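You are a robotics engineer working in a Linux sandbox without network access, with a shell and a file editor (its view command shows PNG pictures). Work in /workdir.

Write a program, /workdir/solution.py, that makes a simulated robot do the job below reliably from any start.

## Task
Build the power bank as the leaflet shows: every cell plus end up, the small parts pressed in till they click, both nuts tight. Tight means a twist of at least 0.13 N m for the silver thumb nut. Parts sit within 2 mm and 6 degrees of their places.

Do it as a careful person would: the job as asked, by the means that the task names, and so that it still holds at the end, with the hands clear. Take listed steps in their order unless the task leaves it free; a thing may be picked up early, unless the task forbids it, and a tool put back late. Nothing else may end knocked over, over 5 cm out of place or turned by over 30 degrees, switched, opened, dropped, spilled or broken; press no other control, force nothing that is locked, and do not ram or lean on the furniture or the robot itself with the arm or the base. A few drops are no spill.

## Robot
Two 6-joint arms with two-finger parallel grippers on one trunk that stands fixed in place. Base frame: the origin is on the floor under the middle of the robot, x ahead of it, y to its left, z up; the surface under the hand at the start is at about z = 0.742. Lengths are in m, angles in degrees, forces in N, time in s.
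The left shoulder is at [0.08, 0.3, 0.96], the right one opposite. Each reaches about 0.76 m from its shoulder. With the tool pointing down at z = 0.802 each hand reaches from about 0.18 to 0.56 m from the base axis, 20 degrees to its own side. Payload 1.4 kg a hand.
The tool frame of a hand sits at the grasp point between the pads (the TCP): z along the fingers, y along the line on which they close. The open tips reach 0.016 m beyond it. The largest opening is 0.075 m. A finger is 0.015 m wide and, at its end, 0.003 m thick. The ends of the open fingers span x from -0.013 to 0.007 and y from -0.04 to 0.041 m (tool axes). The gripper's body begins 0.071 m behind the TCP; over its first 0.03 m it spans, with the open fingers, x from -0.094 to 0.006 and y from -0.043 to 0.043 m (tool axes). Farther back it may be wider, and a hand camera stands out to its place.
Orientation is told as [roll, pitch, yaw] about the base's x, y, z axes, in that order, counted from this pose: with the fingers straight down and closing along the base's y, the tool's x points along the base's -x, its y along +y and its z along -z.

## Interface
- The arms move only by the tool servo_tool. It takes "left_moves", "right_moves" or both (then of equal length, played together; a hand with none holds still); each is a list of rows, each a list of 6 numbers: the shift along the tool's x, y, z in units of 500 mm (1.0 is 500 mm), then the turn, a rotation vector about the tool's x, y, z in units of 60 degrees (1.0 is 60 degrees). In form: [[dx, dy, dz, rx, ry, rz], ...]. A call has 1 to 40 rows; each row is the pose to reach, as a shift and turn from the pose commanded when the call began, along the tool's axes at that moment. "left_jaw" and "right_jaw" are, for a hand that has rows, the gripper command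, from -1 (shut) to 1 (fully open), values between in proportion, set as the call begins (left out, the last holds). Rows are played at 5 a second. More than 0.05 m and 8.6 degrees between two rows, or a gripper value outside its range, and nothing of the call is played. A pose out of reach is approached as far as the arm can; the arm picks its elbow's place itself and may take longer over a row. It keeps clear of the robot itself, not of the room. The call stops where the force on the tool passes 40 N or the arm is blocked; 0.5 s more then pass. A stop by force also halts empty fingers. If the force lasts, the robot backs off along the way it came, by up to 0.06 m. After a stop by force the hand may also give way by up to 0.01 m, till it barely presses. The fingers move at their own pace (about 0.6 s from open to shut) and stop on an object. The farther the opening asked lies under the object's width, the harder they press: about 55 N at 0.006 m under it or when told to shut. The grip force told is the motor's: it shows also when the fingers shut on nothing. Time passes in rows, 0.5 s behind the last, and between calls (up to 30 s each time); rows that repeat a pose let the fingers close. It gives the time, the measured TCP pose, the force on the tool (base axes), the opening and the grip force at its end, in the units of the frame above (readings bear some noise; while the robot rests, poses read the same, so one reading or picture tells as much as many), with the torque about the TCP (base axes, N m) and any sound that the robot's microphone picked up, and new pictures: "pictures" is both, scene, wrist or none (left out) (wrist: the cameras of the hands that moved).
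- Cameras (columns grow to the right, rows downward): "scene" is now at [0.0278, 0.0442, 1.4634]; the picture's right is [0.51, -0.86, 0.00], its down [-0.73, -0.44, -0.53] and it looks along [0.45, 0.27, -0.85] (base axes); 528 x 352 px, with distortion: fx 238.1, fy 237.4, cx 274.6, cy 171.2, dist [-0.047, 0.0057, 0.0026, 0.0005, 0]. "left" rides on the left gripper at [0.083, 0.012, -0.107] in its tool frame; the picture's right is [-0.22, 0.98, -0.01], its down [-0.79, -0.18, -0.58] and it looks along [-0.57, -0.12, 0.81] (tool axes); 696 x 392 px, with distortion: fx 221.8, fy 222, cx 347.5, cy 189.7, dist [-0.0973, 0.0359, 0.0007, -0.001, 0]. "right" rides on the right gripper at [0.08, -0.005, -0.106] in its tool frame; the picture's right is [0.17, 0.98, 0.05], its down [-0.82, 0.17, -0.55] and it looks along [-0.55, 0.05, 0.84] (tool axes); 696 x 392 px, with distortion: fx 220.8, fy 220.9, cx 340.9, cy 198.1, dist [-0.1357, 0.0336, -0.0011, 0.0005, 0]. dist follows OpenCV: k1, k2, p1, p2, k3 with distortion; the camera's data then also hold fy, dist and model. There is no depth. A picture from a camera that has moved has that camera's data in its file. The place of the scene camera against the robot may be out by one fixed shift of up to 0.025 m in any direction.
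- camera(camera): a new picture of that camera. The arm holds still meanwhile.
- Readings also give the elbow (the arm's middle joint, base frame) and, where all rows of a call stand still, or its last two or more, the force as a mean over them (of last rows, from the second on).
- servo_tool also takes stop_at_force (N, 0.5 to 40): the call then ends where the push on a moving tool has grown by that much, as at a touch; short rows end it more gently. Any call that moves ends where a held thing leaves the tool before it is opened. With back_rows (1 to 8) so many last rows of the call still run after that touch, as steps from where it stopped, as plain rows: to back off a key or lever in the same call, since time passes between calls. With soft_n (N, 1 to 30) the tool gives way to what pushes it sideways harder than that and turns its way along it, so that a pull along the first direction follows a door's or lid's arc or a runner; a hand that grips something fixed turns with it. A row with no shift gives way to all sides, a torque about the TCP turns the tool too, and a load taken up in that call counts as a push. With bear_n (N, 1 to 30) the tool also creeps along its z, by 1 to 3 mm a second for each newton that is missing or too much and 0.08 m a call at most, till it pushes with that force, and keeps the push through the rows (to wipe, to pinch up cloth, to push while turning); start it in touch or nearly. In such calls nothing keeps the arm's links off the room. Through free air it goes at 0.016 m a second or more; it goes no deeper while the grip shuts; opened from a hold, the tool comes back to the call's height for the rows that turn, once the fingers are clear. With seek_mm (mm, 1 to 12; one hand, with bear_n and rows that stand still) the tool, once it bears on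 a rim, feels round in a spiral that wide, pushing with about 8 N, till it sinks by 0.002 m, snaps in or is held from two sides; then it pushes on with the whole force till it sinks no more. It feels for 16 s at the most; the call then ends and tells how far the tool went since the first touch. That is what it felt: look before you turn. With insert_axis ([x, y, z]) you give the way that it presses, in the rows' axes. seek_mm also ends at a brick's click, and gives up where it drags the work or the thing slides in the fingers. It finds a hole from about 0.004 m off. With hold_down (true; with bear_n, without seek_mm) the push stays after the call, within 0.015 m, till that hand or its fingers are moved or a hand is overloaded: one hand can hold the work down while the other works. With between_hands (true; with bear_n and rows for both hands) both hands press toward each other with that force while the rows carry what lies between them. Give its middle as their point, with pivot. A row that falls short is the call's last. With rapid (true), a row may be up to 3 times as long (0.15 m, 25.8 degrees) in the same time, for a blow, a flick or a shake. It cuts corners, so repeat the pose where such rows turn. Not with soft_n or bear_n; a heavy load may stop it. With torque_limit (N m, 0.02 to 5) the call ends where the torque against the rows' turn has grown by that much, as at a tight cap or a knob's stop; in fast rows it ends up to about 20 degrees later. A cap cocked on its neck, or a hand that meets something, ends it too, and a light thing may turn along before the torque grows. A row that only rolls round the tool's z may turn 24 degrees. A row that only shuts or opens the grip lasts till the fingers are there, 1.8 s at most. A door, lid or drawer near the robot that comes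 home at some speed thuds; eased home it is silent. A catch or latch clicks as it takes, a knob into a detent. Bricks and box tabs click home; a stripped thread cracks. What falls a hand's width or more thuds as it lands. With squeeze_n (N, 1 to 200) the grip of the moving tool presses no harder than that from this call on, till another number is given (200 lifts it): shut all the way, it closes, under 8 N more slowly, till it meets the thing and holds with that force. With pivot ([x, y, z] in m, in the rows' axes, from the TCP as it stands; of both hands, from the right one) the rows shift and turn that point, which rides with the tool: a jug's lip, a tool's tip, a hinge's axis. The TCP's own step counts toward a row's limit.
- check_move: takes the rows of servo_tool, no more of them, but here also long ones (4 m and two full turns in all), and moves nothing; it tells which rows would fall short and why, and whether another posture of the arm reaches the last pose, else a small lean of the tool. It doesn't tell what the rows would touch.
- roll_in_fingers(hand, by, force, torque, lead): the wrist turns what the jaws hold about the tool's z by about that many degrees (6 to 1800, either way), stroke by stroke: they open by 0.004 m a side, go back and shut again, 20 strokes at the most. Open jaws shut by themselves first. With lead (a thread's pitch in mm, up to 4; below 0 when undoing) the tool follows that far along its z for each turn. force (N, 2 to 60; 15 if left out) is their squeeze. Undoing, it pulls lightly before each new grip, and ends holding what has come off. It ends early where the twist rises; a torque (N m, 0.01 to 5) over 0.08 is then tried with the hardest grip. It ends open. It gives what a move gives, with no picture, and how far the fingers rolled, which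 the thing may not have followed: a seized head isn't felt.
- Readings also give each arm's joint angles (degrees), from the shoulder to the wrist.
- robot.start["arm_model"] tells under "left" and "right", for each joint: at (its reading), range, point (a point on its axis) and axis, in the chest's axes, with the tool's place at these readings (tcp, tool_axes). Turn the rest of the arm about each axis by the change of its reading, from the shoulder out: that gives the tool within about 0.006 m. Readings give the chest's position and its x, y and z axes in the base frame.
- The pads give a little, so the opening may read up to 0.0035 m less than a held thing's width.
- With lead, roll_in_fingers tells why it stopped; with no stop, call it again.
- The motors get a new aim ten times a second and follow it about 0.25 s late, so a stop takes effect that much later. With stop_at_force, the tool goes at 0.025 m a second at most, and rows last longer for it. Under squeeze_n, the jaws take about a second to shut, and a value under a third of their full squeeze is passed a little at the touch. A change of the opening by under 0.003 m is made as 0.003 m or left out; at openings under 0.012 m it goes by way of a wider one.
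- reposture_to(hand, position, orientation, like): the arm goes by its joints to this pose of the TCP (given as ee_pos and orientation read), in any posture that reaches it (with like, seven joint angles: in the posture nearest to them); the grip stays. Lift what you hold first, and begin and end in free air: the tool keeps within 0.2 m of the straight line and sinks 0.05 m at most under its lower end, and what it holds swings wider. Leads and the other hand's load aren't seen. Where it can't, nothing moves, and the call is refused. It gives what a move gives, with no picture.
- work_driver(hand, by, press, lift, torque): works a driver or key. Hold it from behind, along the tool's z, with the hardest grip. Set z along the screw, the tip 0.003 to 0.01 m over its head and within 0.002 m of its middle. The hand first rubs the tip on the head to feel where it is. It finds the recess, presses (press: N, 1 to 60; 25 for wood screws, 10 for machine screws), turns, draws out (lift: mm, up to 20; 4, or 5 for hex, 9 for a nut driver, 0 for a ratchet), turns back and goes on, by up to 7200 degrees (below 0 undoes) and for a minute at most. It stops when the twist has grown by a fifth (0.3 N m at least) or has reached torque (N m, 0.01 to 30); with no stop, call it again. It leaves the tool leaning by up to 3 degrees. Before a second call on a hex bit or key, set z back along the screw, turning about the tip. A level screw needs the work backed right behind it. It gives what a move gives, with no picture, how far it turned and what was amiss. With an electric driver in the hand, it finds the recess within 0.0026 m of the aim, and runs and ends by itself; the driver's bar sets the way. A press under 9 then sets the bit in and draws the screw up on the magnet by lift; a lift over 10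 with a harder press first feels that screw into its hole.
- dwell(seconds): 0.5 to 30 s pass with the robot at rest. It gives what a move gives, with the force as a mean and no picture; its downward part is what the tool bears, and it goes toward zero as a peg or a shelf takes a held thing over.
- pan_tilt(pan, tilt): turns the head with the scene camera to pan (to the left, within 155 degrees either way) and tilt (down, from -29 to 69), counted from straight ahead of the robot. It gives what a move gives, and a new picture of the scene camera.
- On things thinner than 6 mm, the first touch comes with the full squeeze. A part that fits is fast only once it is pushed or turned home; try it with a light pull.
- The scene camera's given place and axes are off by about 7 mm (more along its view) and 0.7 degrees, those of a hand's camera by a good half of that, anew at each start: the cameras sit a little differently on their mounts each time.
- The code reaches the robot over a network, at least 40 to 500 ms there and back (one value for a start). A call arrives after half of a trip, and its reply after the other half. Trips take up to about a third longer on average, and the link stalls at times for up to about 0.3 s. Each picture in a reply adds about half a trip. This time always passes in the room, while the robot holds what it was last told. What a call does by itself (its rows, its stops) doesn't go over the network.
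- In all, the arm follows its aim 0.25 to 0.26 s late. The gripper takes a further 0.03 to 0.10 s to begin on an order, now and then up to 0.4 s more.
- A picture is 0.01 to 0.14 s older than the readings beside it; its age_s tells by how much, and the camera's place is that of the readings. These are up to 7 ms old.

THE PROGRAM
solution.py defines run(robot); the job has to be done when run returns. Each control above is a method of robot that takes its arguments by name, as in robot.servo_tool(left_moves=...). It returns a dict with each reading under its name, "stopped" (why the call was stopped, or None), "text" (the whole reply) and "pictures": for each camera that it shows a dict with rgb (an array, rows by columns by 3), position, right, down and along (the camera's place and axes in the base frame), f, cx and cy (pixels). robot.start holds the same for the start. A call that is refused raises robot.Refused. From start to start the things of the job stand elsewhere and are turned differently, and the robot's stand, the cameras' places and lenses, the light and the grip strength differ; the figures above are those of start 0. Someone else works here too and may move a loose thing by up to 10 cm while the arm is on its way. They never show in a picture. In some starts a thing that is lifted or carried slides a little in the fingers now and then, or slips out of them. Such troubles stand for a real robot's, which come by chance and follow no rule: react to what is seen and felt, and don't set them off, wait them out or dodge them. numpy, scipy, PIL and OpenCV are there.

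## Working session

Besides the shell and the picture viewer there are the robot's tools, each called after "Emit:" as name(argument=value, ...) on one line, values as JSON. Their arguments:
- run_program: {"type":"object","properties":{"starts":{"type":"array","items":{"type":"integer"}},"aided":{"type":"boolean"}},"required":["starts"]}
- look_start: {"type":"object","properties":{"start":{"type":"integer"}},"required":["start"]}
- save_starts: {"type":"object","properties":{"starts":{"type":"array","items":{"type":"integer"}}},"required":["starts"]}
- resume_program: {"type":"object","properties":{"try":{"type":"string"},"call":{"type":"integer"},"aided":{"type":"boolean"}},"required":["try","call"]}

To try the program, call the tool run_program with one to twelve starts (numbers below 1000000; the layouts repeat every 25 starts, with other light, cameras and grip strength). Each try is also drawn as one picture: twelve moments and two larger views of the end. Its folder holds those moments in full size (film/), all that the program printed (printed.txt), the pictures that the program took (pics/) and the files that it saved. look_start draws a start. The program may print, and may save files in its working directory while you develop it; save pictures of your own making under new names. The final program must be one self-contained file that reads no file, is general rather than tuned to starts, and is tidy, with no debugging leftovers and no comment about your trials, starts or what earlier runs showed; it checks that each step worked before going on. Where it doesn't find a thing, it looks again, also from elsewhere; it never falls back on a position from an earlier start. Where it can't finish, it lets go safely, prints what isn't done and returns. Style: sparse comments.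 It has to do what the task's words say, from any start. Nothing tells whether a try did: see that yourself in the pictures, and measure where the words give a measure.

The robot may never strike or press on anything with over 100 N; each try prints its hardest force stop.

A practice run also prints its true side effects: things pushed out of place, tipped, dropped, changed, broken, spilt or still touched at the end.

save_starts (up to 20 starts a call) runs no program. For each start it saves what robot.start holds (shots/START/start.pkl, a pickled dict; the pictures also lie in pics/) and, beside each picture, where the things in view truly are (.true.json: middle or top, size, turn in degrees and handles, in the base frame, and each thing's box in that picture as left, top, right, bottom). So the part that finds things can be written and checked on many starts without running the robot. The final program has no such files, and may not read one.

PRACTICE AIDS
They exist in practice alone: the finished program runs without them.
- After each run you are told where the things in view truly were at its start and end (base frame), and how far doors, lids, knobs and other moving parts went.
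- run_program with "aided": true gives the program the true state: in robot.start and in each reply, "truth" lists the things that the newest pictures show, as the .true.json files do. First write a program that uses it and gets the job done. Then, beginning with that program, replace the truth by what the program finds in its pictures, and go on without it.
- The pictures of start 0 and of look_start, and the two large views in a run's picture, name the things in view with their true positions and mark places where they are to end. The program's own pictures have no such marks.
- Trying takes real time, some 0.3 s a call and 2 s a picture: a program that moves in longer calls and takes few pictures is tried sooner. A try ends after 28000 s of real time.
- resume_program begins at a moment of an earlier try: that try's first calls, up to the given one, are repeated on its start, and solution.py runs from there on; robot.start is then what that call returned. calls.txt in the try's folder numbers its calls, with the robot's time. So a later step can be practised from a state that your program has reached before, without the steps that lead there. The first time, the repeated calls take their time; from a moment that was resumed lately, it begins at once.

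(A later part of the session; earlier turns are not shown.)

Emit:
run_program(starts=[0,3,5,6,10,12,15,17,19,20,22,23], aided=true)

```text
start 0: the program ran to its end; ended at 1545 s after 571 calls; force stops 0; side effects: none; picture: runs/046_start0/film.png
truly, at the start (base frame, m): pink round cell middle [0.352, 0.479, 0.772], turned -164.0 degrees; pink round cell middle [0.628, 0.405, 0.772], turned -110.0 degrees; pink round cell middle [0.41, 0.459, 0.777], turned -52.0 degrees; pink round cell middle [0.336, 0.253, 0.772], turned -50.0 degrees; green round cell middle [0.456, 0.472, 0.777], turned -120.0 degrees; green round cell middle [0.527, 0.318, 0.772], turned 95.0 degrees; green round cell middle [0.273, 0.509, 0.772], turned 155.0 degrees; green round cell middle [0.423, 0.414, 0.777], turned -56.0 degrees; teal case sleeve middle [0.583, 0.472, 0.775], turned -2.0 degrees; yellow contact plate middle [0.574, 0.048, 0.756], turned -74.0 degrees; black top plate middle [0.616, 0.225, 0.755], turned -63.0 degrees; blue charge board middle [0.503, 0.068, 0.756], turned 88.0 degrees; white port block middle [0.703, 0.037, 0.749], turned -147.0 degrees; square lamp chip middle [0.522, -0.065, 0.756], turned 122.0 degrees; silver thumb nut middle [0.388, 0.141, 0.748], turned 63.0 degrees; silver thumb nut middle [0.366, 0.198, 0.748], turned -158.0 degrees
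truly, at the end (base frame, m): pink round cell middle [0.352, 0.479, 0.772], turned -164.0 degrees; pink round cell middle [0.628, 0.405, 0.772], turned -110.0 degrees; pink round cell middle [0.41, 0.459, 0.777], turned -52.0 degrees; pink round cell middle [0.336, 0.253, 0.772], turned -50.0 degrees; green round cell middle [0.456, 0.472, 0.777], turned -120.0 degrees; green round cell middle [0.527, 0.318, 0.772], turned 95.0 degrees; green round cell middle [0.273, 0.509, 0.772], turned 155.0 degrees; green round cell middle [0.423, 0.414, 0.777], turned -56.0 degrees; teal case sleeve middle [0.459, 0.222, 0.797], turned -86.0 degrees; yellow contact plate middle [0.574, 0.048, 0.756], turned -74.0 degrees; black top plate middle [0.459, 0.222, 0.833], turned -86.0 degrees; blue charge board middle [0.503, 0.068, 0.756], turned 88.0 degrees; white port block middle [0.634, 0.052, 0.749], turned -118.0 degrees; square lamp chip middle [0.522, -0.065, 0.756], turned 122.0 degrees; silver thumb nut middle [0.388, 0.141, 0.748], turned 63.0 degrees; silver thumb nut middle [0.366, 0.198, 0.748], turned -158.0 degrees
special ok port block 4
h1+ h1- h1- h1- h2- h2- h2- h2- h3+ h3+ h3- h3- long+ long- long- long- plain+ plain+ plain- plain- seek+ seek+ seek+ seek+
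built 2

start 3: the program ran to its end; ended at 1495 s after 587 calls; force stops 0; side effects: pb button is still touched; picture: runs/046_start3/film.png
truly, at the start (base frame, m): pink round cell middle [0.544, 0.504, 0.782], turned -107.0 degrees; pink round cell middle [0.536, 0.28, 0.787], turned 163.0 degrees; pink round cell middle [0.331, 0.328, 0.782], turned 155.0 degrees; pink round cell middle [0.419, 0.228, 0.757], turned -86.0 degrees; green round cell middle [0.532, 0.385, 0.787], turned 33.0 degrees; green round cell middle [0.534, 0.333, 0.787], turned 89.0 degrees; green round cell middle [0.415, 0.485, 0.782], turned 17.0 degrees; green round cell middle [0.287, 0.263, 0.782], turned -122.0 degrees; teal case sleeve middle [0.64, 0.39, 0.784], turned -97.0 degrees; yellow contact plate middle [0.614, -0.047, 0.761], turned 91.0 degrees; black top plate middle [0.622, 0.209, 0.762], turned -90.0 degrees; blue charge board middle [0.544, -0.015, 0.761], turned 86.0 degrees; white port block middle [0.353, 0.076, 0.755], turned -72.0 degrees; square lamp chip middle [0.553, -0.157, 0.761], turned -106.0 degrees; silver thumb nut middle [0.667, -0.003, 0.754], turned -139.0 degrees; silver thumb nut middle [0.396, 0.139, 0.754], turned 143.0 degrees
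truly, at the end (base frame, m): pink round cell middle [0.544, 0.504, 0.782], turned -107.0 degrees; pink round cell middle [0.537, 0.28, 0.787], turned 163.0 degrees; pink round cell middle [0.331, 0.328, 0.782], turned 155.0 degrees; pink round cell middle [0.419, 0.228, 0.757], turned -86.0 degrees; green round cell middle [0.532, 0.386, 0.787], turned 33.0 degrees; green round cell middle [0.534, 0.333, 0.787], turned 90.0 degrees; green round cell middle [0.415, 0.485, 0.782], turned 17.0 degrees; green round cell middle [0.287, 0.263, 0.782], turned -122.0 degrees; teal case sleeve middle [0.504, 0.139, 0.809], turned 90.0 degrees; yellow contact plate middle [0.27, 0.068, 0.751], turned 135.0 degrees; black top plate middle [0.503, 0.14, 0.849], turned -89.0 degrees; blue charge board middle [0.543, -0.015, 0.761], turned 86.0 degrees; white port block middle [0.353, 0.076, 0.755], turned -72.0 degrees; square lamp chip middle [0.255, 0.0, 0.751], turned -30.0 degrees; silver thumb nut middle [0.673, -0.019, 0.754], turned -134.0 degrees; silver thumb nut middle [0.396, 0.139, 0.754], turned 143.0 degrees
special ok contact plate 4
special ok nut 7
h1+ h1+ h1+ h1+ h2+ h2+ h2+ h2+ h3+ h3+ h3+ h3+ long+ long+ long+ long- plain- plain- plain- plain- seek+ seek+ seek- seek-
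built 2

start 5: the program ran to its end; ended at 1401 s after 422 calls; force stops 0; side effects: none; picture: runs/046_start5/film.png
truly, at the start (base frame, m): pink round cell middle [0.484, 0.38, 0.768], turned 66.0 degrees; pink round cell middle [0.53, 0.388, 0.768], turned -63.0 degrees; pink round cell middle [0.545, 0.295, 0.768], turned 139.0 degrees; pink round cell middle [0.491, 0.334, 0.768], turned 60.0 degrees; green round cell middle [0.538, 0.341, 0.768], turned -35.0 degrees; green round cell middle [0.523, 0.434, 0.768], turned 24.0 degrees; green round cell middle [0.322, 0.285, 0.763], turned -8.0 degrees; green round cell middle [0.499, 0.287, 0.768], turned 37.0 degrees; teal case sleeve middle [0.621, 0.351, 0.765], turned 104.0 degrees; yellow contact plate middle [0.704, -0.018, 0.746], turned -93.0 degrees; black top plate middle [0.671, 0.168, 0.746], turned -70.0 degrees; blue charge board middle [0.63, -0.017, 0.746], turned 122.0 degrees; white port block middle [0.426, 0.042, 0.74], turned -10.0 degrees; silver thumb nut middle [0.538, 0.223, 0.74], turned 80.0 degrees; silver thumb nut middle [0.54, -0.015, 0.743], turned -93.0 degrees; white lamp dome middle [0.543, -0.158, 0.741], turned -116.0 degrees
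truly, at the end (base frame, m): green round cell middle [0.322, 0.285, 0.763], turned -8.0 degrees; teal case sleeve middle [0.536, 0.134, 0.788], turned 102.0 degrees; yellow contact plate middle [0.694, -0.02, 0.746], turned -125.0 degrees; black top plate middle [0.536, 0.134, 0.824], turned -78.0 degrees; blue charge board middle [0.651, -0.012, 0.745], turned 89.0 degrees; white port block middle [0.426, 0.042, 0.74], turned -10.0 degrees; square lamp chip middle [0.666, -0.142, 0.746], turned -74.0 degrees; silver thumb nut middle [0.538, 0.223, 0.74], turned 80.0 degrees; silver thumb nut middle [0.541, -0.015, 0.743], turned -93.0 degrees; white lamp dome middle [0.543, -0.158, 0.741], turned -116.0 degrees; red push button middle [0.56, 0.038, 0.739], turned -139.0 degrees; black cell base middle [0.535, 0.134, 0.786], turned -78.0 degrees; blue parts mat middle [0.653, -0.065, 0.738], turned -71.0 degrees; small blue mat middle [0.674, 0.168, 0.738], turned -84.0 degrees; new phone screen middle [0.635, -0.257, 0.746], turned -170.0 degrees; wooden cell block middle [0.511, 0.361, 0.74], turned -81.0 degrees
special ok contact plate 8
special FAILED charge board
special ok lamp chip 4
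Traceback (most recent call last):
  File "/workdir/dev/go.py", line 34, in run
    if job: job(b);more=0
            ~~~^^^
  File "/workdir/dev/x1.py", line 45, in job
    arm=next(a for a in b.arms if a.held);b.travel(arm,arm.joints(seat.at(seat.hover)@inv(arm.grip)));b.escort(arm,seat);b.focus=seat.base
StopIteration

start 6: the program ran to its end; ended at 1568 s after 496 calls; force stops 0; side effects: none; picture: runs/046_start6/film.png
truly, at the start (base frame, m): pink round cell middle [0.478, 0.394, 0.781], turned 12.0 degrees; pink round cell middle [0.431, 0.395, 0.781], turned 27.0 degrees; pink round cell middle [0.429, 0.301, 0.781], turned 78.0 degrees; pink round cell middle [0.461, 0.194, 0.776], turned -85.0 degrees; green round cell middle [0.477, 0.347, 0.781], turned -38.0 degrees; green round cell middle [0.43, 0.348, 0.781], turned 71.0 degrees; green round cell middle [0.476, 0.301, 0.781], turned 63.0 degrees; green round cell middle [0.476, 0.254, 0.781], turned 156.0 degrees; teal case sleeve middle [0.593, 0.325, 0.779], turned 98.0 degrees; yellow contact plate middle [0.686, -0.089, 0.761], turned 102.0 degrees; black top plate middle [0.651, 0.104, 0.761], turned 100.0 degrees; blue charge board middle [0.608, -0.073, 0.761], turned 85.0 degrees; white port block middle [0.417, -0.034, 0.753], turned -38.0 degrees; silver thumb nut middle [0.438, 0.091, 0.752], turned 61.0 degrees; white lamp dome middle [0.483, -0.131, 0.755], turned 29.0 degrees; red push button middle [0.457, 0.023, 0.753], turned 60.0 degrees
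truly, at the end (base frame, m): pink round cell middle [0.478, 0.394, 0.781], turned 12.0 degrees; pink round cell middle [0.431, 0.395, 0.781], turned 27.0 degrees; pink round cell middle [0.429, 0.301, 0.781], turned 78.0 degrees; pink round cell middle [0.461, 0.194, 0.776], turned -85.0 degrees; green round cell middle [0.477, 0.347, 0.781], turned -38.0 degrees; green round cell middle [0.43, 0.348, 0.781], turned 71.0 degrees; green round cell middle [0.476, 0.301, 0.781], turned 63.0 degrees; green round cell middle [0.476, 0.254, 0.781], turned 156.0 degrees; teal case sleeve middle [0.535, 0.086, 0.801], turned 102.0 degrees; yellow contact plate middle [0.691, -0.087, 0.761], turned 90.0 degrees; black top plate middle [0.535, 0.085, 0.837], turned -78.0 degrees; blue charge board middle [0.608, -0.073, 0.761], turned 85.0 degrees; white port block middle [0.417, -0.034, 0.753], turned -38.0 degrees; square lamp chip middle [0.629, -0.199, 0.761], turned 97.0 degrees; silver thumb nut middle [0.438, 0.091, 0.752], turned 61.0 degrees; silver thumb nut middle [0.761, -0.055, 0.752], turned 102.0 degrees
special FAILED contact plate
special FAILED nut
h1- h1- h2+ h2+ h3- h3- long+ long+ plain- seek- seek-
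built 2

start 10: the program ran to its end; ended at 1192 s after 384 calls; force stops 0; side effects: none; picture: runs/046_start10/film.png
truly, at the start (base frame, m): pink round cell middle [0.523, 0.34, 0.78], turned -34.0 degrees; pink round cell middle [0.493, 0.303, 0.78], turned -143.0 degrees; pink round cell middle [0.597, 0.28, 0.78], turned -156.0 degrees; pink round cell middle [0.53, 0.273, 0.78], turned -83.0 degrees; green round cell middle [0.487, 0.37, 0.78], turned -31.0 degrees; green round cell middle [0.56, 0.31, 0.78], turned -18.0 degrees; green round cell middle [0.305, 0.287, 0.776], turned 53.0 degrees; green round cell middle [0.567, 0.243, 0.78], turned 11.0 degrees; teal case sleeve middle [0.467, 0.495, 0.778], turned -156.0 degrees; yellow contact plate middle [0.648, -0.065, 0.758], turned 112.0 degrees; black top plate middle [0.613, 0.131, 0.758], turned 87.0 degrees; blue charge board middle [0.573, -0.032, 0.758], turned 90.0 degrees; white port block middle [0.394, 0.101, 0.752], turned -67.0 degrees; square lamp chip middle [0.575, -0.183, 0.758], turned -91.0 degrees; silver thumb nut middle [0.516, -0.128, 0.755], turned 11.0 degrees; silver thumb nut middle [0.428, -0.281, 0.751], turned -145.0 degrees
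truly, at the end (base frame, m): pink round cell middle [0.523, 0.34, 0.78], turned -34.0 degrees; pink round cell middle [0.493, 0.303, 0.78], turned -143.0 degrees; pink round cell middle [0.597, 0.28, 0.78], turned -156.0 degrees; pink round cell middle [0.53, 0.273, 0.78], turned -83.0 degrees; green round cell middle [0.487, 0.37, 0.78], turned -31.0 degrees; green round cell middle [0.56, 0.31, 0.78], turned -18.0 degrees; green round cell middle [0.305, 0.287, 0.776], turned 53.0 degrees; green round cell middle [0.567, 0.243, 0.78], turned 11.0 degrees; teal case sleeve middle [0.515, 0.107, 0.801], turned 99.0 degrees; yellow contact plate middle [0.652, -0.064, 0.758], turned 120.0 degrees; black top plate middle [0.515, 0.108, 0.837], turned -81.0 degrees; blue charge board middle [0.573, -0.032, 0.758], turned 90.0 degrees; white port block middle [0.394, 0.101, 0.752], turned -67.0 degrees; square lamp chip middle [0.575, -0.183, 0.758], turned -91.0 degrees; silver thumb nut middle [0.516, -0.128, 0.755], turned 11.0 degrees; silver thumb nut middle [0.428, -0.281, 0.751], turned -145.0 degrees
special FAILED contact plate
special ok dome 4
FAIL 2 pink cell the left arm fell short

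start 12: the program ran to its end; ended at 1571 s after 495 calls; force stops 0; side effects: none; picture: runs/046_start12/film.png
truly, at the start (base frame, m): pink round cell middle [0.402, 0.165, 0.78], turned -95.0 degrees; pink round cell middle [0.438, 0.266, 0.78], turned -54.0 degrees; pink round cell middle [0.472, 0.232, 0.78], turned 102.0 degrees; pink round cell middle [0.369, 0.2, 0.78], turned 26.0 degrees; green round cell middle [0.437, 0.198, 0.78], turned 165.0 degrees; green round cell middle [0.63, 0.086, 0.775], turned 65.0 degrees; green round cell middle [0.404, 0.233, 0.78], turned 18.0 degrees; green round cell middle [0.334, 0.166, 0.78], turned -17.0 degrees; teal case sleeve middle [0.616, 0.164, 0.778], turned 156.0 degrees; yellow contact plate middle [0.648, -0.218, 0.757], turned 94.0 degrees; black top plate middle [0.659, -0.024, 0.757], turned 98.0 degrees; blue charge board middle [0.576, -0.186, 0.757], turned -75.0 degrees; white port block middle [0.444, -0.079, 0.751], turned 91.0 degrees; square lamp chip middle [0.578, -0.324, 0.757], turned -97.0 degrees; silver thumb nut middle [0.633, -0.304, 0.754], turned -162.0 degrees; silver thumb nut middle [0.674, -0.328, 0.754], turned -106.0 degrees
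truly, at the end (base frame, m): pink round cell middle [0.402, 0.165, 0.78], turned -95.0 degrees; pink round cell middle [0.438, 0.266, 0.78], turned -54.0 degrees; pink round cell middle [0.472, 0.232, 0.78], turned 102.0 degrees; pink round cell middle [0.369, 0.2, 0.78], turned 26.0 degrees; green round cell middle [0.437, 0.198, 0.78], turned 165.0 degrees; green round cell middle [0.63, 0.086, 0.775], turned 65.0 degrees; green round cell middle [0.404, 0.233, 0.78], turned 18.0 degrees; green round cell middle [0.334, 0.166, 0.78], turned -17.0 degrees; teal case sleeve middle [0.516, -0.007, 0.801], turned -93.0 degrees; yellow contact plate middle [0.657, -0.217, 0.757], turned -176.0 degrees; black top plate middle [0.516, -0.006, 0.837], turned -93.0 degrees; blue charge board middle [0.572, -0.187, 0.757], turned -84.0 degrees; white port block middle [0.444, -0.079, 0.751], turned 91.0 degrees; square lamp chip middle [0.58, -0.323, 0.757], turned -96.0 degrees; silver thumb nut middle [0.635, -0.303, 0.754], turned -162.0 degrees; silver thumb nut middle [0.676, -0.326, 0.754], turned -105.0 degrees
special ok contact plate 4

built 2

start 15: the program ran to its end; ended at 1525 s after 585 calls; force stops 0; side effects: none; picture: runs/046_start15/film.png
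truly, at the start (base frame, m): pink round cell middle [0.562, 0.275, 0.78], turned 83.0 degrees; pink round cell middle [0.446, 0.188, 0.784], turned 77.0 degrees; pink round cell middle [0.491, 0.24, 0.784], turned 156.0 degrees; pink round cell middle [0.45, 0.14, 0.784], turned -92.0 degrees; green round cell middle [0.443, 0.236, 0.784], turned -71.0 degrees; green round cell middle [0.498, 0.144, 0.784], turned -102.0 degrees; green round cell middle [0.439, 0.285, 0.784], turned 122.0 degrees; green round cell middle [0.495, 0.192, 0.784], turned 85.0 degrees; teal case sleeve middle [0.586, 0.132, 0.782], turned 43.0 degrees; yellow contact plate middle [0.536, -0.205, 0.761], turned 87.0 degrees; black top plate middle [0.656, -0.007, 0.762], turned 68.0 degrees; blue charge board middle [0.469, -0.162, 0.761], turned 72.0 degrees; white port block middle [0.367, -0.002, 0.756], turned -40.0 degrees; square lamp chip middle [0.456, -0.309, 0.761], turned -110.0 degrees; silver thumb nut middle [0.308, -0.386, 0.755], turned 17.0 degrees; silver thumb nut middle [0.555, -0.316, 0.758], turned 31.0 degrees
truly, at the end (base frame, m): pink round cell middle [0.562, 0.275, 0.78], turned 83.0 degrees; pink round cell middle [0.446, 0.188, 0.784], turned 77.0 degrees; pink round cell middle [0.491, 0.24, 0.784], turned 156.0 degrees; pink round cell middle [0.45, 0.14, 0.784], turned -92.0 degrees; green round cell middle [0.443, 0.236, 0.784], turned -71.0 degrees; green round cell middle [0.498, 0.144, 0.784], turned -102.0 degrees; green round cell middle [0.439, 0.285, 0.784], turned 122.0 degrees; green round cell middle [0.495, 0.192, 0.784], turned 85.0 degrees; teal case sleeve middle [0.506, -0.013, 0.805], turned 81.0 degrees; yellow contact plate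 middle [0.536, -0.205, 0.761], turned 87.0 degrees; black top plate middle [0.506, -0.014, 0.842], turned -98.0 degrees; blue charge board middle [0.469, -0.162, 0.761], turned 72.0 degrees; white port block middle [0.367, -0.002, 0.756], turned -40.0 degrees; square lamp chip middle [0.456, -0.309, 0.761], turned -110.0 degrees; silver thumb nut middle [0.308, -0.386, 0.755], turned 17.0 degrees; silver thumb nut middle [0.555, -0.316, 0.758], turned 31.0 degrees
h1+ h1- h1- h1- h2+ h2+ h2+ h2+ h3- h3- h3- h3- long+ long- long- long- plain- plain- plain- plain- seek+ seek+ seek- seek-
built 2

start 17: the program ran to its end; ended at 1529 s after 600 calls; force stops 0; side effects: pb button is still touched; picture: runs/046_start17/film.png
truly, at the start (base frame, m): pink round cell middle [0.699, -0.08, 0.772], turned -155.0 degrees; pink round cell middle [0.588, -0.01, 0.777], turned -159.0 degrees; pink round cell middle [0.655, -0.017, 0.777], turned -176.0 degrees; pink round cell middle [0.523, -0.091, 0.772], turned 3.0 degrees; green round cell middle [0.626, 0.02, 0.777], turned -43.0 degrees; green round cell middle [0.485, -0.061, 0.772], turned 107.0 degrees; green round cell middle [0.745, 0.113, 0.772], turned -13.0 degrees; green round cell middle [0.618, -0.047, 0.777], turned 144.0 degrees; teal case sleeve middle [0.447, 0.044, 0.774], turned 177.0 degrees; yellow contact plate middle [0.436, -0.395, 0.756], turned 58.0 degrees; black top plate middle [0.556, -0.244, 0.756], turned -139.0 degrees; blue charge board middle [0.403, -0.321, 0.756], turned 70.0 degrees; white port block middle [0.44, -0.534, 0.748], turned 163.0 degrees; square lamp chip middle [0.312, -0.43, 0.756], turned -104.0 degrees; silver thumb nut middle [0.381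, -0.139, 0.747], turned 174.0 degrees; silver thumb nut middle [0.387, -0.215, 0.747], turned 54.0 degrees
truly, at the end (base frame, m): pink round cell middle [0.699, -0.08, 0.772], turned -155.0 degrees; pink round cell middle [0.588, -0.01, 0.777], turned -159.0 degrees; pink round cell middle [0.655, -0.017, 0.777], turned -176.0 degrees; pink round cell middle [0.523, -0.091, 0.772], turned 3.0 degrees; green round cell middle [0.626, 0.02, 0.777], turned -43.0 degrees; green round cell middle [0.485, -0.061, 0.772], turned 107.0 degrees; green round cell middle [0.745, 0.113, 0.772], turned -13.0 degrees; green round cell middle [0.618, -0.047, 0.777], turned 144.0 degrees; teal case sleeve middle [0.479, -0.174, 0.797], turned -129.0 degrees; yellow contact plate middle [0.436, -0.395, 0.756], turned 58.0 degrees; black top plate middle [0.479, -0.173, 0.834], turned -129.0 degrees; blue charge board middle [0.403, -0.321, 0.756], turned 70.0 degrees; white port block middle [0.382, -0.564, 0.748], turned 165.0 degrees; silver thumb nut middle [0.381, -0.139, 0.747], turned 174.0 degrees; silver thumb nut middle [0.387, -0.215, 0.747], turned 54.0 degrees; white lamp dome middle [0.316, -0.203, 0.75], turned 26.0 degrees
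special ok contact plate 8
h1+ h1+ h1- h1- h2+ h2+ h2+ h2- h3+ h3- h3- h3- long+ long+ long- long- plain+ plain- plain- plain- seek+ seek+ seek+ seek-
built 2

start 19: the program ran to its end; ended at 1564 s after 591 calls; force stops 0; side effects: none; picture: runs/046_start19/film.png
truly, at the start (base frame, m): pink round cell middle [0.573, 0.448, 0.763], turned 47.0 degrees; pink round cell middle [0.387, 0.525, 0.768], turned 100.0 degrees; pink round cell middle [0.397, 0.478, 0.768], turned 87.0 degrees; pink round cell middle [0.554, 0.355, 0.763], turned 158.0 degrees; green round cell middle [0.443, 0.489, 0.768], turned 23.0 degrees; green round cell middle [0.454, 0.442, 0.768], turned -125.0 degrees; green round cell middle [0.464, 0.396, 0.768], turned -146.0 degrees; green round cell middle [0.407, 0.432, 0.768], turned 60.0 degrees; teal case sleeve middle [0.321, 0.302, 0.766], turned 98.0 degrees; yellow contact plate middle [0.617, 0.058, 0.747], turned 104.0 degrees; black top plate middle [0.588, 0.242, 0.747], turned -75.0 degrees; blue charge board middle [0.55, 0.077, 0.747], turned -73.0 degrees; white port block middle [0.691, 0.053, 0.741], turned 101.0 degrees; square lamp chip middle [0.561, -0.061, 0.747], turned 64.0 degrees; silver thumb nut middle [0.393, 0.189, 0.739], turned -169.0 degrees; silver thumb nut middle [0.413, 0.08, 0.739], turned 23.0 degrees
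truly, at the end (base frame, m): pink round cell middle [0.573, 0.448, 0.763], turned 47.0 degrees; pink round cell middle [0.387, 0.525, 0.768], turned 100.0 degrees; pink round cell middle [0.397, 0.478, 0.768], turned 87.0 degrees; pink round cell middle [0.554, 0.355, 0.763], turned 158.0 degrees; green round cell middle [0.443, 0.489, 0.768], turned 23.0 degrees; green round cell middle [0.454, 0.442, 0.768], turned -125.0 degrees; green round cell middle [0.464, 0.396, 0.768], turned -146.0 degrees; green round cell middle [0.407, 0.432, 0.768], turned 60.0 degrees; teal case sleeve middle [0.499, 0.245, 0.793], turned -89.0 degrees; yellow contact plate middle [0.617, 0.058, 0.747], turned 104.0 degrees; black top plate middle [0.61, 0.234, 0.747], turned -16.0 degrees; blue charge board middle [0.551, 0.076, 0.747], turned -30.0 degrees; white port block middle [0.691, 0.053, 0.741], turned 101.0 degrees; square lamp chip middle [0.561, -0.061, 0.747], turned 64.0 degrees; silver thumb nut middle [0.393, 0.189, 0.739], turned -169.0 degrees; silver thumb nut middle [0.413, 0.08, 0.739], turned 23.0 degrees
special ok contact plate 7
special FAILED port block
h1- h1- h1- h2+ h2- h2- h3- h3- long+ long- long- plain+ plain- seek+ seek- seek-
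built 2

start 20: the program ran to its end; ended at 1198 s after 284 calls; force stops 0; side effects: none; picture: runs/046_start20/film.png
truly, at the start (base frame, m): pink round cell middle [0.566, 0.239, 0.771], turned 180.0 degrees; pink round cell middle [0.569, 0.192, 0.771], turned 22.0 degrees; pink round cell middle [0.519, 0.236, 0.771], turned 2.0 degrees; pink round cell middle [0.455, 0.035, 0.766], turned -163.0 degrees; green round cell middle [0.563, 0.286, 0.771], turned -138.0 degrees; green round cell middle [0.591, 0.082, 0.766], turned 84.0 degrees; green round cell middle [0.602, 0.364, 0.766], turned -139.0 degrees; green round cell middle [0.522, 0.189, 0.771], turned 98.0 degrees; teal case sleeve middle [0.509, 0.395, 0.769], turned -100.0 degrees; yellow contact plate middle [0.652, -0.182, 0.75], turned 78.0 degrees; black top plate middle [0.656, 0.049, 0.75], turned 77.0 degrees; blue charge board middle [0.575, -0.156, 0.75], turned 101.0 degrees; white port block middle [0.501, -0.151, 0.747], turned 33.0 degrees; silver thumb nut middle [0.684, -0.267, 0.746], turned -163.0 degrees; silver thumb nut middle [0.377, -0.152, 0.742], turned 84.0 degrees; white lamp dome middle [0.434, -0.231, 0.744], turned -178.0 degrees
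truly, at the end (base frame, m): pink round cell middle [0.566, 0.239, 0.771], turned 180.0 degrees; pink round cell middle [0.569, 0.192, 0.771], turned 22.0 degrees; pink round cell middle [0.519, 0.236, 0.771], turned 2.0 degrees; pink round cell middle [0.455, 0.035, 0.766], turned -163.0 degrees; green round cell middle [0.563, 0.286, 0.771], turned -138.0 degrees; green round cell middle [0.591, 0.082, 0.766], turned 84.0 degrees; green round cell middle [0.602, 0.364, 0.766], turned -139.0 degrees; green round cell middle [0.522, 0.189, 0.771], turned 98.0 degrees; teal case sleeve middle [0.509, 0.395, 0.769], turned -100.0 degrees; yellow contact plate middle [0.664, -0.182, 0.75], turned 39.0 degrees; black top plate middle [0.656, 0.049, 0.75], turned 77.0 degrees; blue charge board middle [0.575, -0.155, 0.75], turned 100.0 degrees; white port block middle [0.501, -0.151, 0.747], turned 32.0 degrees; square lamp chip middle [0.597, -0.296, 0.75], turned -87.0 degrees; silver thumb nut middle [0.377, -0.152, 0.742], turned 84.0 degrees; white lamp dome middle [0.434, -0.231, 0.744], turned -178.0 degrees
special FAILED contact plate
special FAILED charge board
special FAILED lamp chip
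special FAILED port block
special FAILED nut
special FAILED button
special FAILED dome
FAIL 0 pink cell the left arm finds no free way

start 22: the program ran to its end; ended at 1227 s after 492 calls; force stops 0; side effects: none; picture: runs/046_start22/film.png
truly, at the start (base frame, m): pink round cell middle [0.66, 0.33, 0.771], turned 110.0 degrees; pink round cell middle [0.467, 0.235, 0.777], turned -125.0 degrees; pink round cell middle [0.493, 0.282, 0.777], turned 165.0 degrees; pink round cell middle [0.363, 0.131, 0.771], turned -22.0 degrees; green round cell middle [0.539, 0.256, 0.777], turned 59.0 degrees; green round cell middle [0.572, 0.176, 0.771], turned 151.0 degrees; green round cell middle [0.338, 0.341, 0.771], turned -3.0 degrees; green round cell middle [0.513, 0.209, 0.777], turned -124.0 degrees; teal case sleeve middle [0.651, 0.232, 0.774], turned 53.0 degrees; yellow contact plate middle [0.517, -0.185, 0.75], turned -110.0 degrees; black top plate middle [0.616, 0.057, 0.752], turned -96.0 degrees; blue charge board middle [0.468, -0.131, 0.75], turned -104.0 degrees; white port block middle [0.385, -0.015, 0.745], turned -44.0 degrees; square lamp chip middle [0.416, -0.248, 0.75], turned -143.0 degrees; silver thumb nut middle [0.439, -0.12, 0.747], turned -68.0 degrees; silver thumb nut middle [0.306, -0.237, 0.744], turned -47.0 degrees
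truly, at the end (base frame, m): pink round cell middle [0.66, 0.33, 0.771], turned 110.0 degrees; pink round cell middle [0.467, 0.235, 0.777], turned -125.0 degrees; pink round cell middle [0.493, 0.282, 0.777], turned 165.0 degrees; pink round cell middle [0.363, 0.131, 0.771], turned -22.0 degrees; green round cell middle [0.539, 0.256, 0.777], turned 59.0 degrees; green round cell middle [0.572, 0.176, 0.771], turned 151.0 degrees; green round cell middle [0.338, 0.341, 0.771], turned -3.0 degrees; green round cell middle [0.513, 0.209, 0.777], turned -124.0 degrees; teal case sleeve middle [0.47, 0.044, 0.799], turned -103.0 degrees; yellow contact plate middle [0.517, -0.185, 0.75], turned -110.0 degrees; black top plate middle [0.47, 0.044, 0.84], turned -103.0 degrees; blue charge board middle [0.468, -0.131, 0.75], turned -104.0 degrees; white port block middle [0.385, -0.015, 0.745], turned -44.0 degrees; square lamp chip middle [0.416, -0.248, 0.75], turned -143.0 degrees; silver thumb nut middle [0.439, -0.12, 0.747], turned -68.0 degrees; silver thumb nut middle [0.306, -0.237, 0.744], turned -47.0 degrees
h1- h1- h1- h1- h2+ h2- h2- h2- h3+ h3- h3- h3- long+ long- long- long- plain- plain- plain- plain- seek+ seek- seek- seek-
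built 2

start 23: the program ran to its end; ended at 1541 s after 597 calls; force stops 0; side effects: none; picture: runs/046_start23/film.png
truly, at the start (base frame, m): pink round cell middle [0.457, 0.419, 0.781], turned -36.0 degrees; pink round cell middle [0.502, 0.436, 0.781], turned -38.0 degrees; pink round cell middle [0.474, 0.373, 0.781], turned -105.0 degrees; pink round cell middle [0.537, 0.345, 0.781], turned -87.0 degrees; green round cell middle [0.509, 0.282, 0.781], turned 118.0 degrees; green round cell middle [0.451, 0.209, 0.777], turned 60.0 degrees; green round cell middle [0.52, 0.391, 0.781], turned -79.0 degrees; green round cell middle [0.357, 0.238, 0.777], turned -91.0 degrees; teal case sleeve middle [0.661, 0.301, 0.779], turned -100.0 degrees; yellow contact plate middle [0.639, -0.079, 0.759], turned -69.0 degrees; black top plate middle [0.681, 0.142, 0.758], turned 75.0 degrees; blue charge board middle [0.571, -0.051, 0.759], turned 115.0 degrees; white port block middle [0.438, 0.088, 0.752], turned -24.0 degrees; square lamp chip middle [0.573, -0.191, 0.759], turned -64.0 degrees; silver thumb nut middle [0.473, -0.01, 0.751], turned 171.0 degrees; white lamp dome middle [0.444, -0.241, 0.754], turned -45.0 degrees
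truly, at the end (base frame, m): pink round cell middle [0.457, 0.419, 0.781], turned -36.0 degrees; pink round cell middle [0.502, 0.436, 0.781], turned -38.0 degrees; pink round cell middle [0.474, 0.373, 0.781], turned -105.0 degrees; pink round cell middle [0.537, 0.345, 0.781], turned -87.0 degrees; green round cell middle [0.509, 0.282, 0.781], turned 118.0 degrees; green round cell middle [0.451, 0.209, 0.777], turned 60.0 degrees; green round cell middle [0.52, 0.391, 0.781], turned -79.0 degrees; green round cell middle [0.357, 0.238, 0.777], turned -91.0 degrees; teal case sleeve middle [0.54, 0.106, 0.802], turned 95.0 degrees; yellow contact plate middle [0.428, -0.053, 0.748], turned -75.0 degrees; black top plate middle [0.541, 0.106, 0.84], turned -85.0 degrees; blue charge board middle [0.571, -0.051, 0.759], turned 114.0 degrees; white port block middle [0.438, 0.088, 0.752], turned -24.0 degrees; square lamp chip middle [0.574, -0.191, 0.759], turned -64.0 degrees; silver thumb nut middle [0.635, -0.081, 0.762], turned 37.0 degrees; silver thumb nut middle [0.473, -0.01, 0.751], turned 172.0 degrees
special ok contact plate 5
special ok nut 6
h1+ h1- h1- h2+ h2- h2- h3- h3- h3- h3- long+ long+ long+ plain- plain- plain- seek+ seek+ seek-
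built 2
```

```bash
cd /workdir && wc -l src/*.py && ls runs | tail -15 && cat dev/x1.py
```

```text
   167 src/00_geom.py
    34 src/02_calib.py
   292 src/05_shape.py
   152 src/10_view.py
   214 src/20_map.py
   167 src/25_fit.py
   289 src/30_scene.py
   146 src/40_arm.py
   226 src/50_rig.py
   506 src/60_grasp.py
   299 src/70_job.py
  2492 total
045_start3
046_start0
046_start10
046_start12
046_start15
046_start17
046_start19
046_start20
046_start22
046_start23
046_start3
046_start5
046_start6
index.txt
off
from go import *
import go
def plain(b,arm,goal,count=36,top=4.5):
    touch=b.line_up(arm,goal,.6*MM);b.lower(arm,touch,(arm.held.T-goal)[2,3]);yield
    b.follow(arm,arm.stir(touch,2.2,count)+np.linspace(-2,top,count)[:,None]*(arm.swung(arm.q,-MM)-arm.q));yield
def seek(b,arm,goal):
    touch=b.line_up(arm,goal,.6*MM);b.lower(arm,touch,(arm.held.T-goal)[2,3]);yield
    arm.play([arm.aim]*3,bear_n=6,seek_mm=3,insert_axis=(-arm.tool[2,:3]).tolist());d=b.robot.last;env.trace('SEEK',d['text'][:300].replace('\n','|'));yield
    arm.let_up(d)
def hook(b,arm,goal,lean,short,lead,force,size):
    def peg(ahead,angle,height): return shift(*MM*(ahead*way+height*UP))@about(goal[:3,3],cv2.Rodrigues(np.cross(UP,way)*angle*DEG)[0])@goal
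    way=unit(np.cross(arm.tool[:3,1],UP))
    if arm.room(arm.joints(peg(0,lean,0)@inv(arm.grip)))<3*DEG: way=-way;env.trace('REV')
    start=peg(-short,lean,.5);touch=b.line_up(arm,start,.7*MM);b.lower(arm,touch,(arm.held.T-start)[2,3]);yield
    k=np.arange(48);path=arm.joints(np.array([start]+[peg(*x) for x in zip(np.interp(k,[2,16,32,42],[-short,lead,lead,0]),np.interp(k,[16,34],[lean,0]),np.interp(k,[25,42],[0,-4]))])@inv(arm.grip))
    b.follow(arm,arm.stir(touch,size,48)+path[1:]-path[0]+arm.yielding(arm.q,goal[:3,3],-force*UP));yield
VAR={'plain':(plain,),'long':(plain,78,9),'seek':(seek,),'h1':(hook,14,1.5,5,1.5,1.3),'h2':(hook,14,1.5,10,3,1.3),'h3':(hook,20,1.2,6,2,1.9)}
def special(b):
    Z={'contact plate':69.8,'port block':77.6,'nut':92.2,'dome':86.2,'button':86.2,'lamp chip':77.6,'charge board':74.6}
    for st in STEPS[8:12]+STEPS[14:15]+STEPS[16:]:
        seat=Seat(st._replace(base='holder',z=Z[st.name]),b.scene);b.setbacks=0
        for k in range(14):
            try:
                if not b.unsure and b.last_seen is None and not any(a.held for a in b.arms):
                    bad=[t for t in b.scene.loose(st.name) if not t.upright or not b.choose_grasp(t,t.T,MM,MM).arm]
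                    if not bad:
                        if k>3 or b.setbacks: print('special ok',st.name,k)
                        break
                    loose=b.scene.loose;b.scene.loose=lambda n=None:bad[:1] if n else loose()
                    try: env.trace('SPECIAL',bad);b.fetch(seat)
                    finally: del b.scene.loose
                elif any(a.held for a in b.arms): b.set_aside(next(a for a in b.arms if a.held))
                else: b.advance(seat)
            except Trouble as e: env.trace('TROUBLE',e);b.setbacks+=1
            if b.setbacks>5: break
        if k==13 or b.setbacks>5: print('special FAILED',st.name)
def job(b):
    special(b)
    for st in STEPS[12:14]: b.carry_out(st)
    seat=Seat(STEPS[16],b.scene);b.setbacks=0
    for k in range(8):
        if any(a.held for a in b.arms): break
        try: b.advance(seat)
        except Trouble as e: env.trace('TROUBLE',e)
    arm=next(a for a in b.arms if a.held);b.travel(arm,arm.joints(seat.at(seat.hover)@inv(arm.grip)));b.escort(arm,seat);b.focus=seat.base
    rng=np.random.default_rng(b.robot.n);entry=seat.mouths[0,0];out=[]
    for k in range(24):
        if b.robot.last['time']>1500: break
        if k%6==0: names=rng.permutation(list(VAR))
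        name=names[k%6];off=rot(2,rng.uniform(0,7))[:,0]*MM;b.gauge(arm,seat.base);D=[]
        for _ in VAR[name][0](b,arm,shift(*off)@seat.at(entry),*VAR[name][1:]):
            b.look(arm);w=unit(np.cross(arm.tool[:3,1],UP));D.append(np.array([w,np.cross(UP,w),UP])@(arm.held.T-seat.at(entry))[:3,3]/MM)
        env.trace('TRIAL',name,round(np.arcsin(arm.tool[:3,2]@w)/DEG),*D,arm.force);out.append(name+'+-'[int(D[-1][2]>-2.5)])
        b.follow(arm,arm.trail(arm.line(shift(z=-D[-1][2]*MM+6*MM)@arm.tool,1.5*MM)))
    print(*sorted(out))
def run(robot): go.run(robot,job=job,cap=1500)
```

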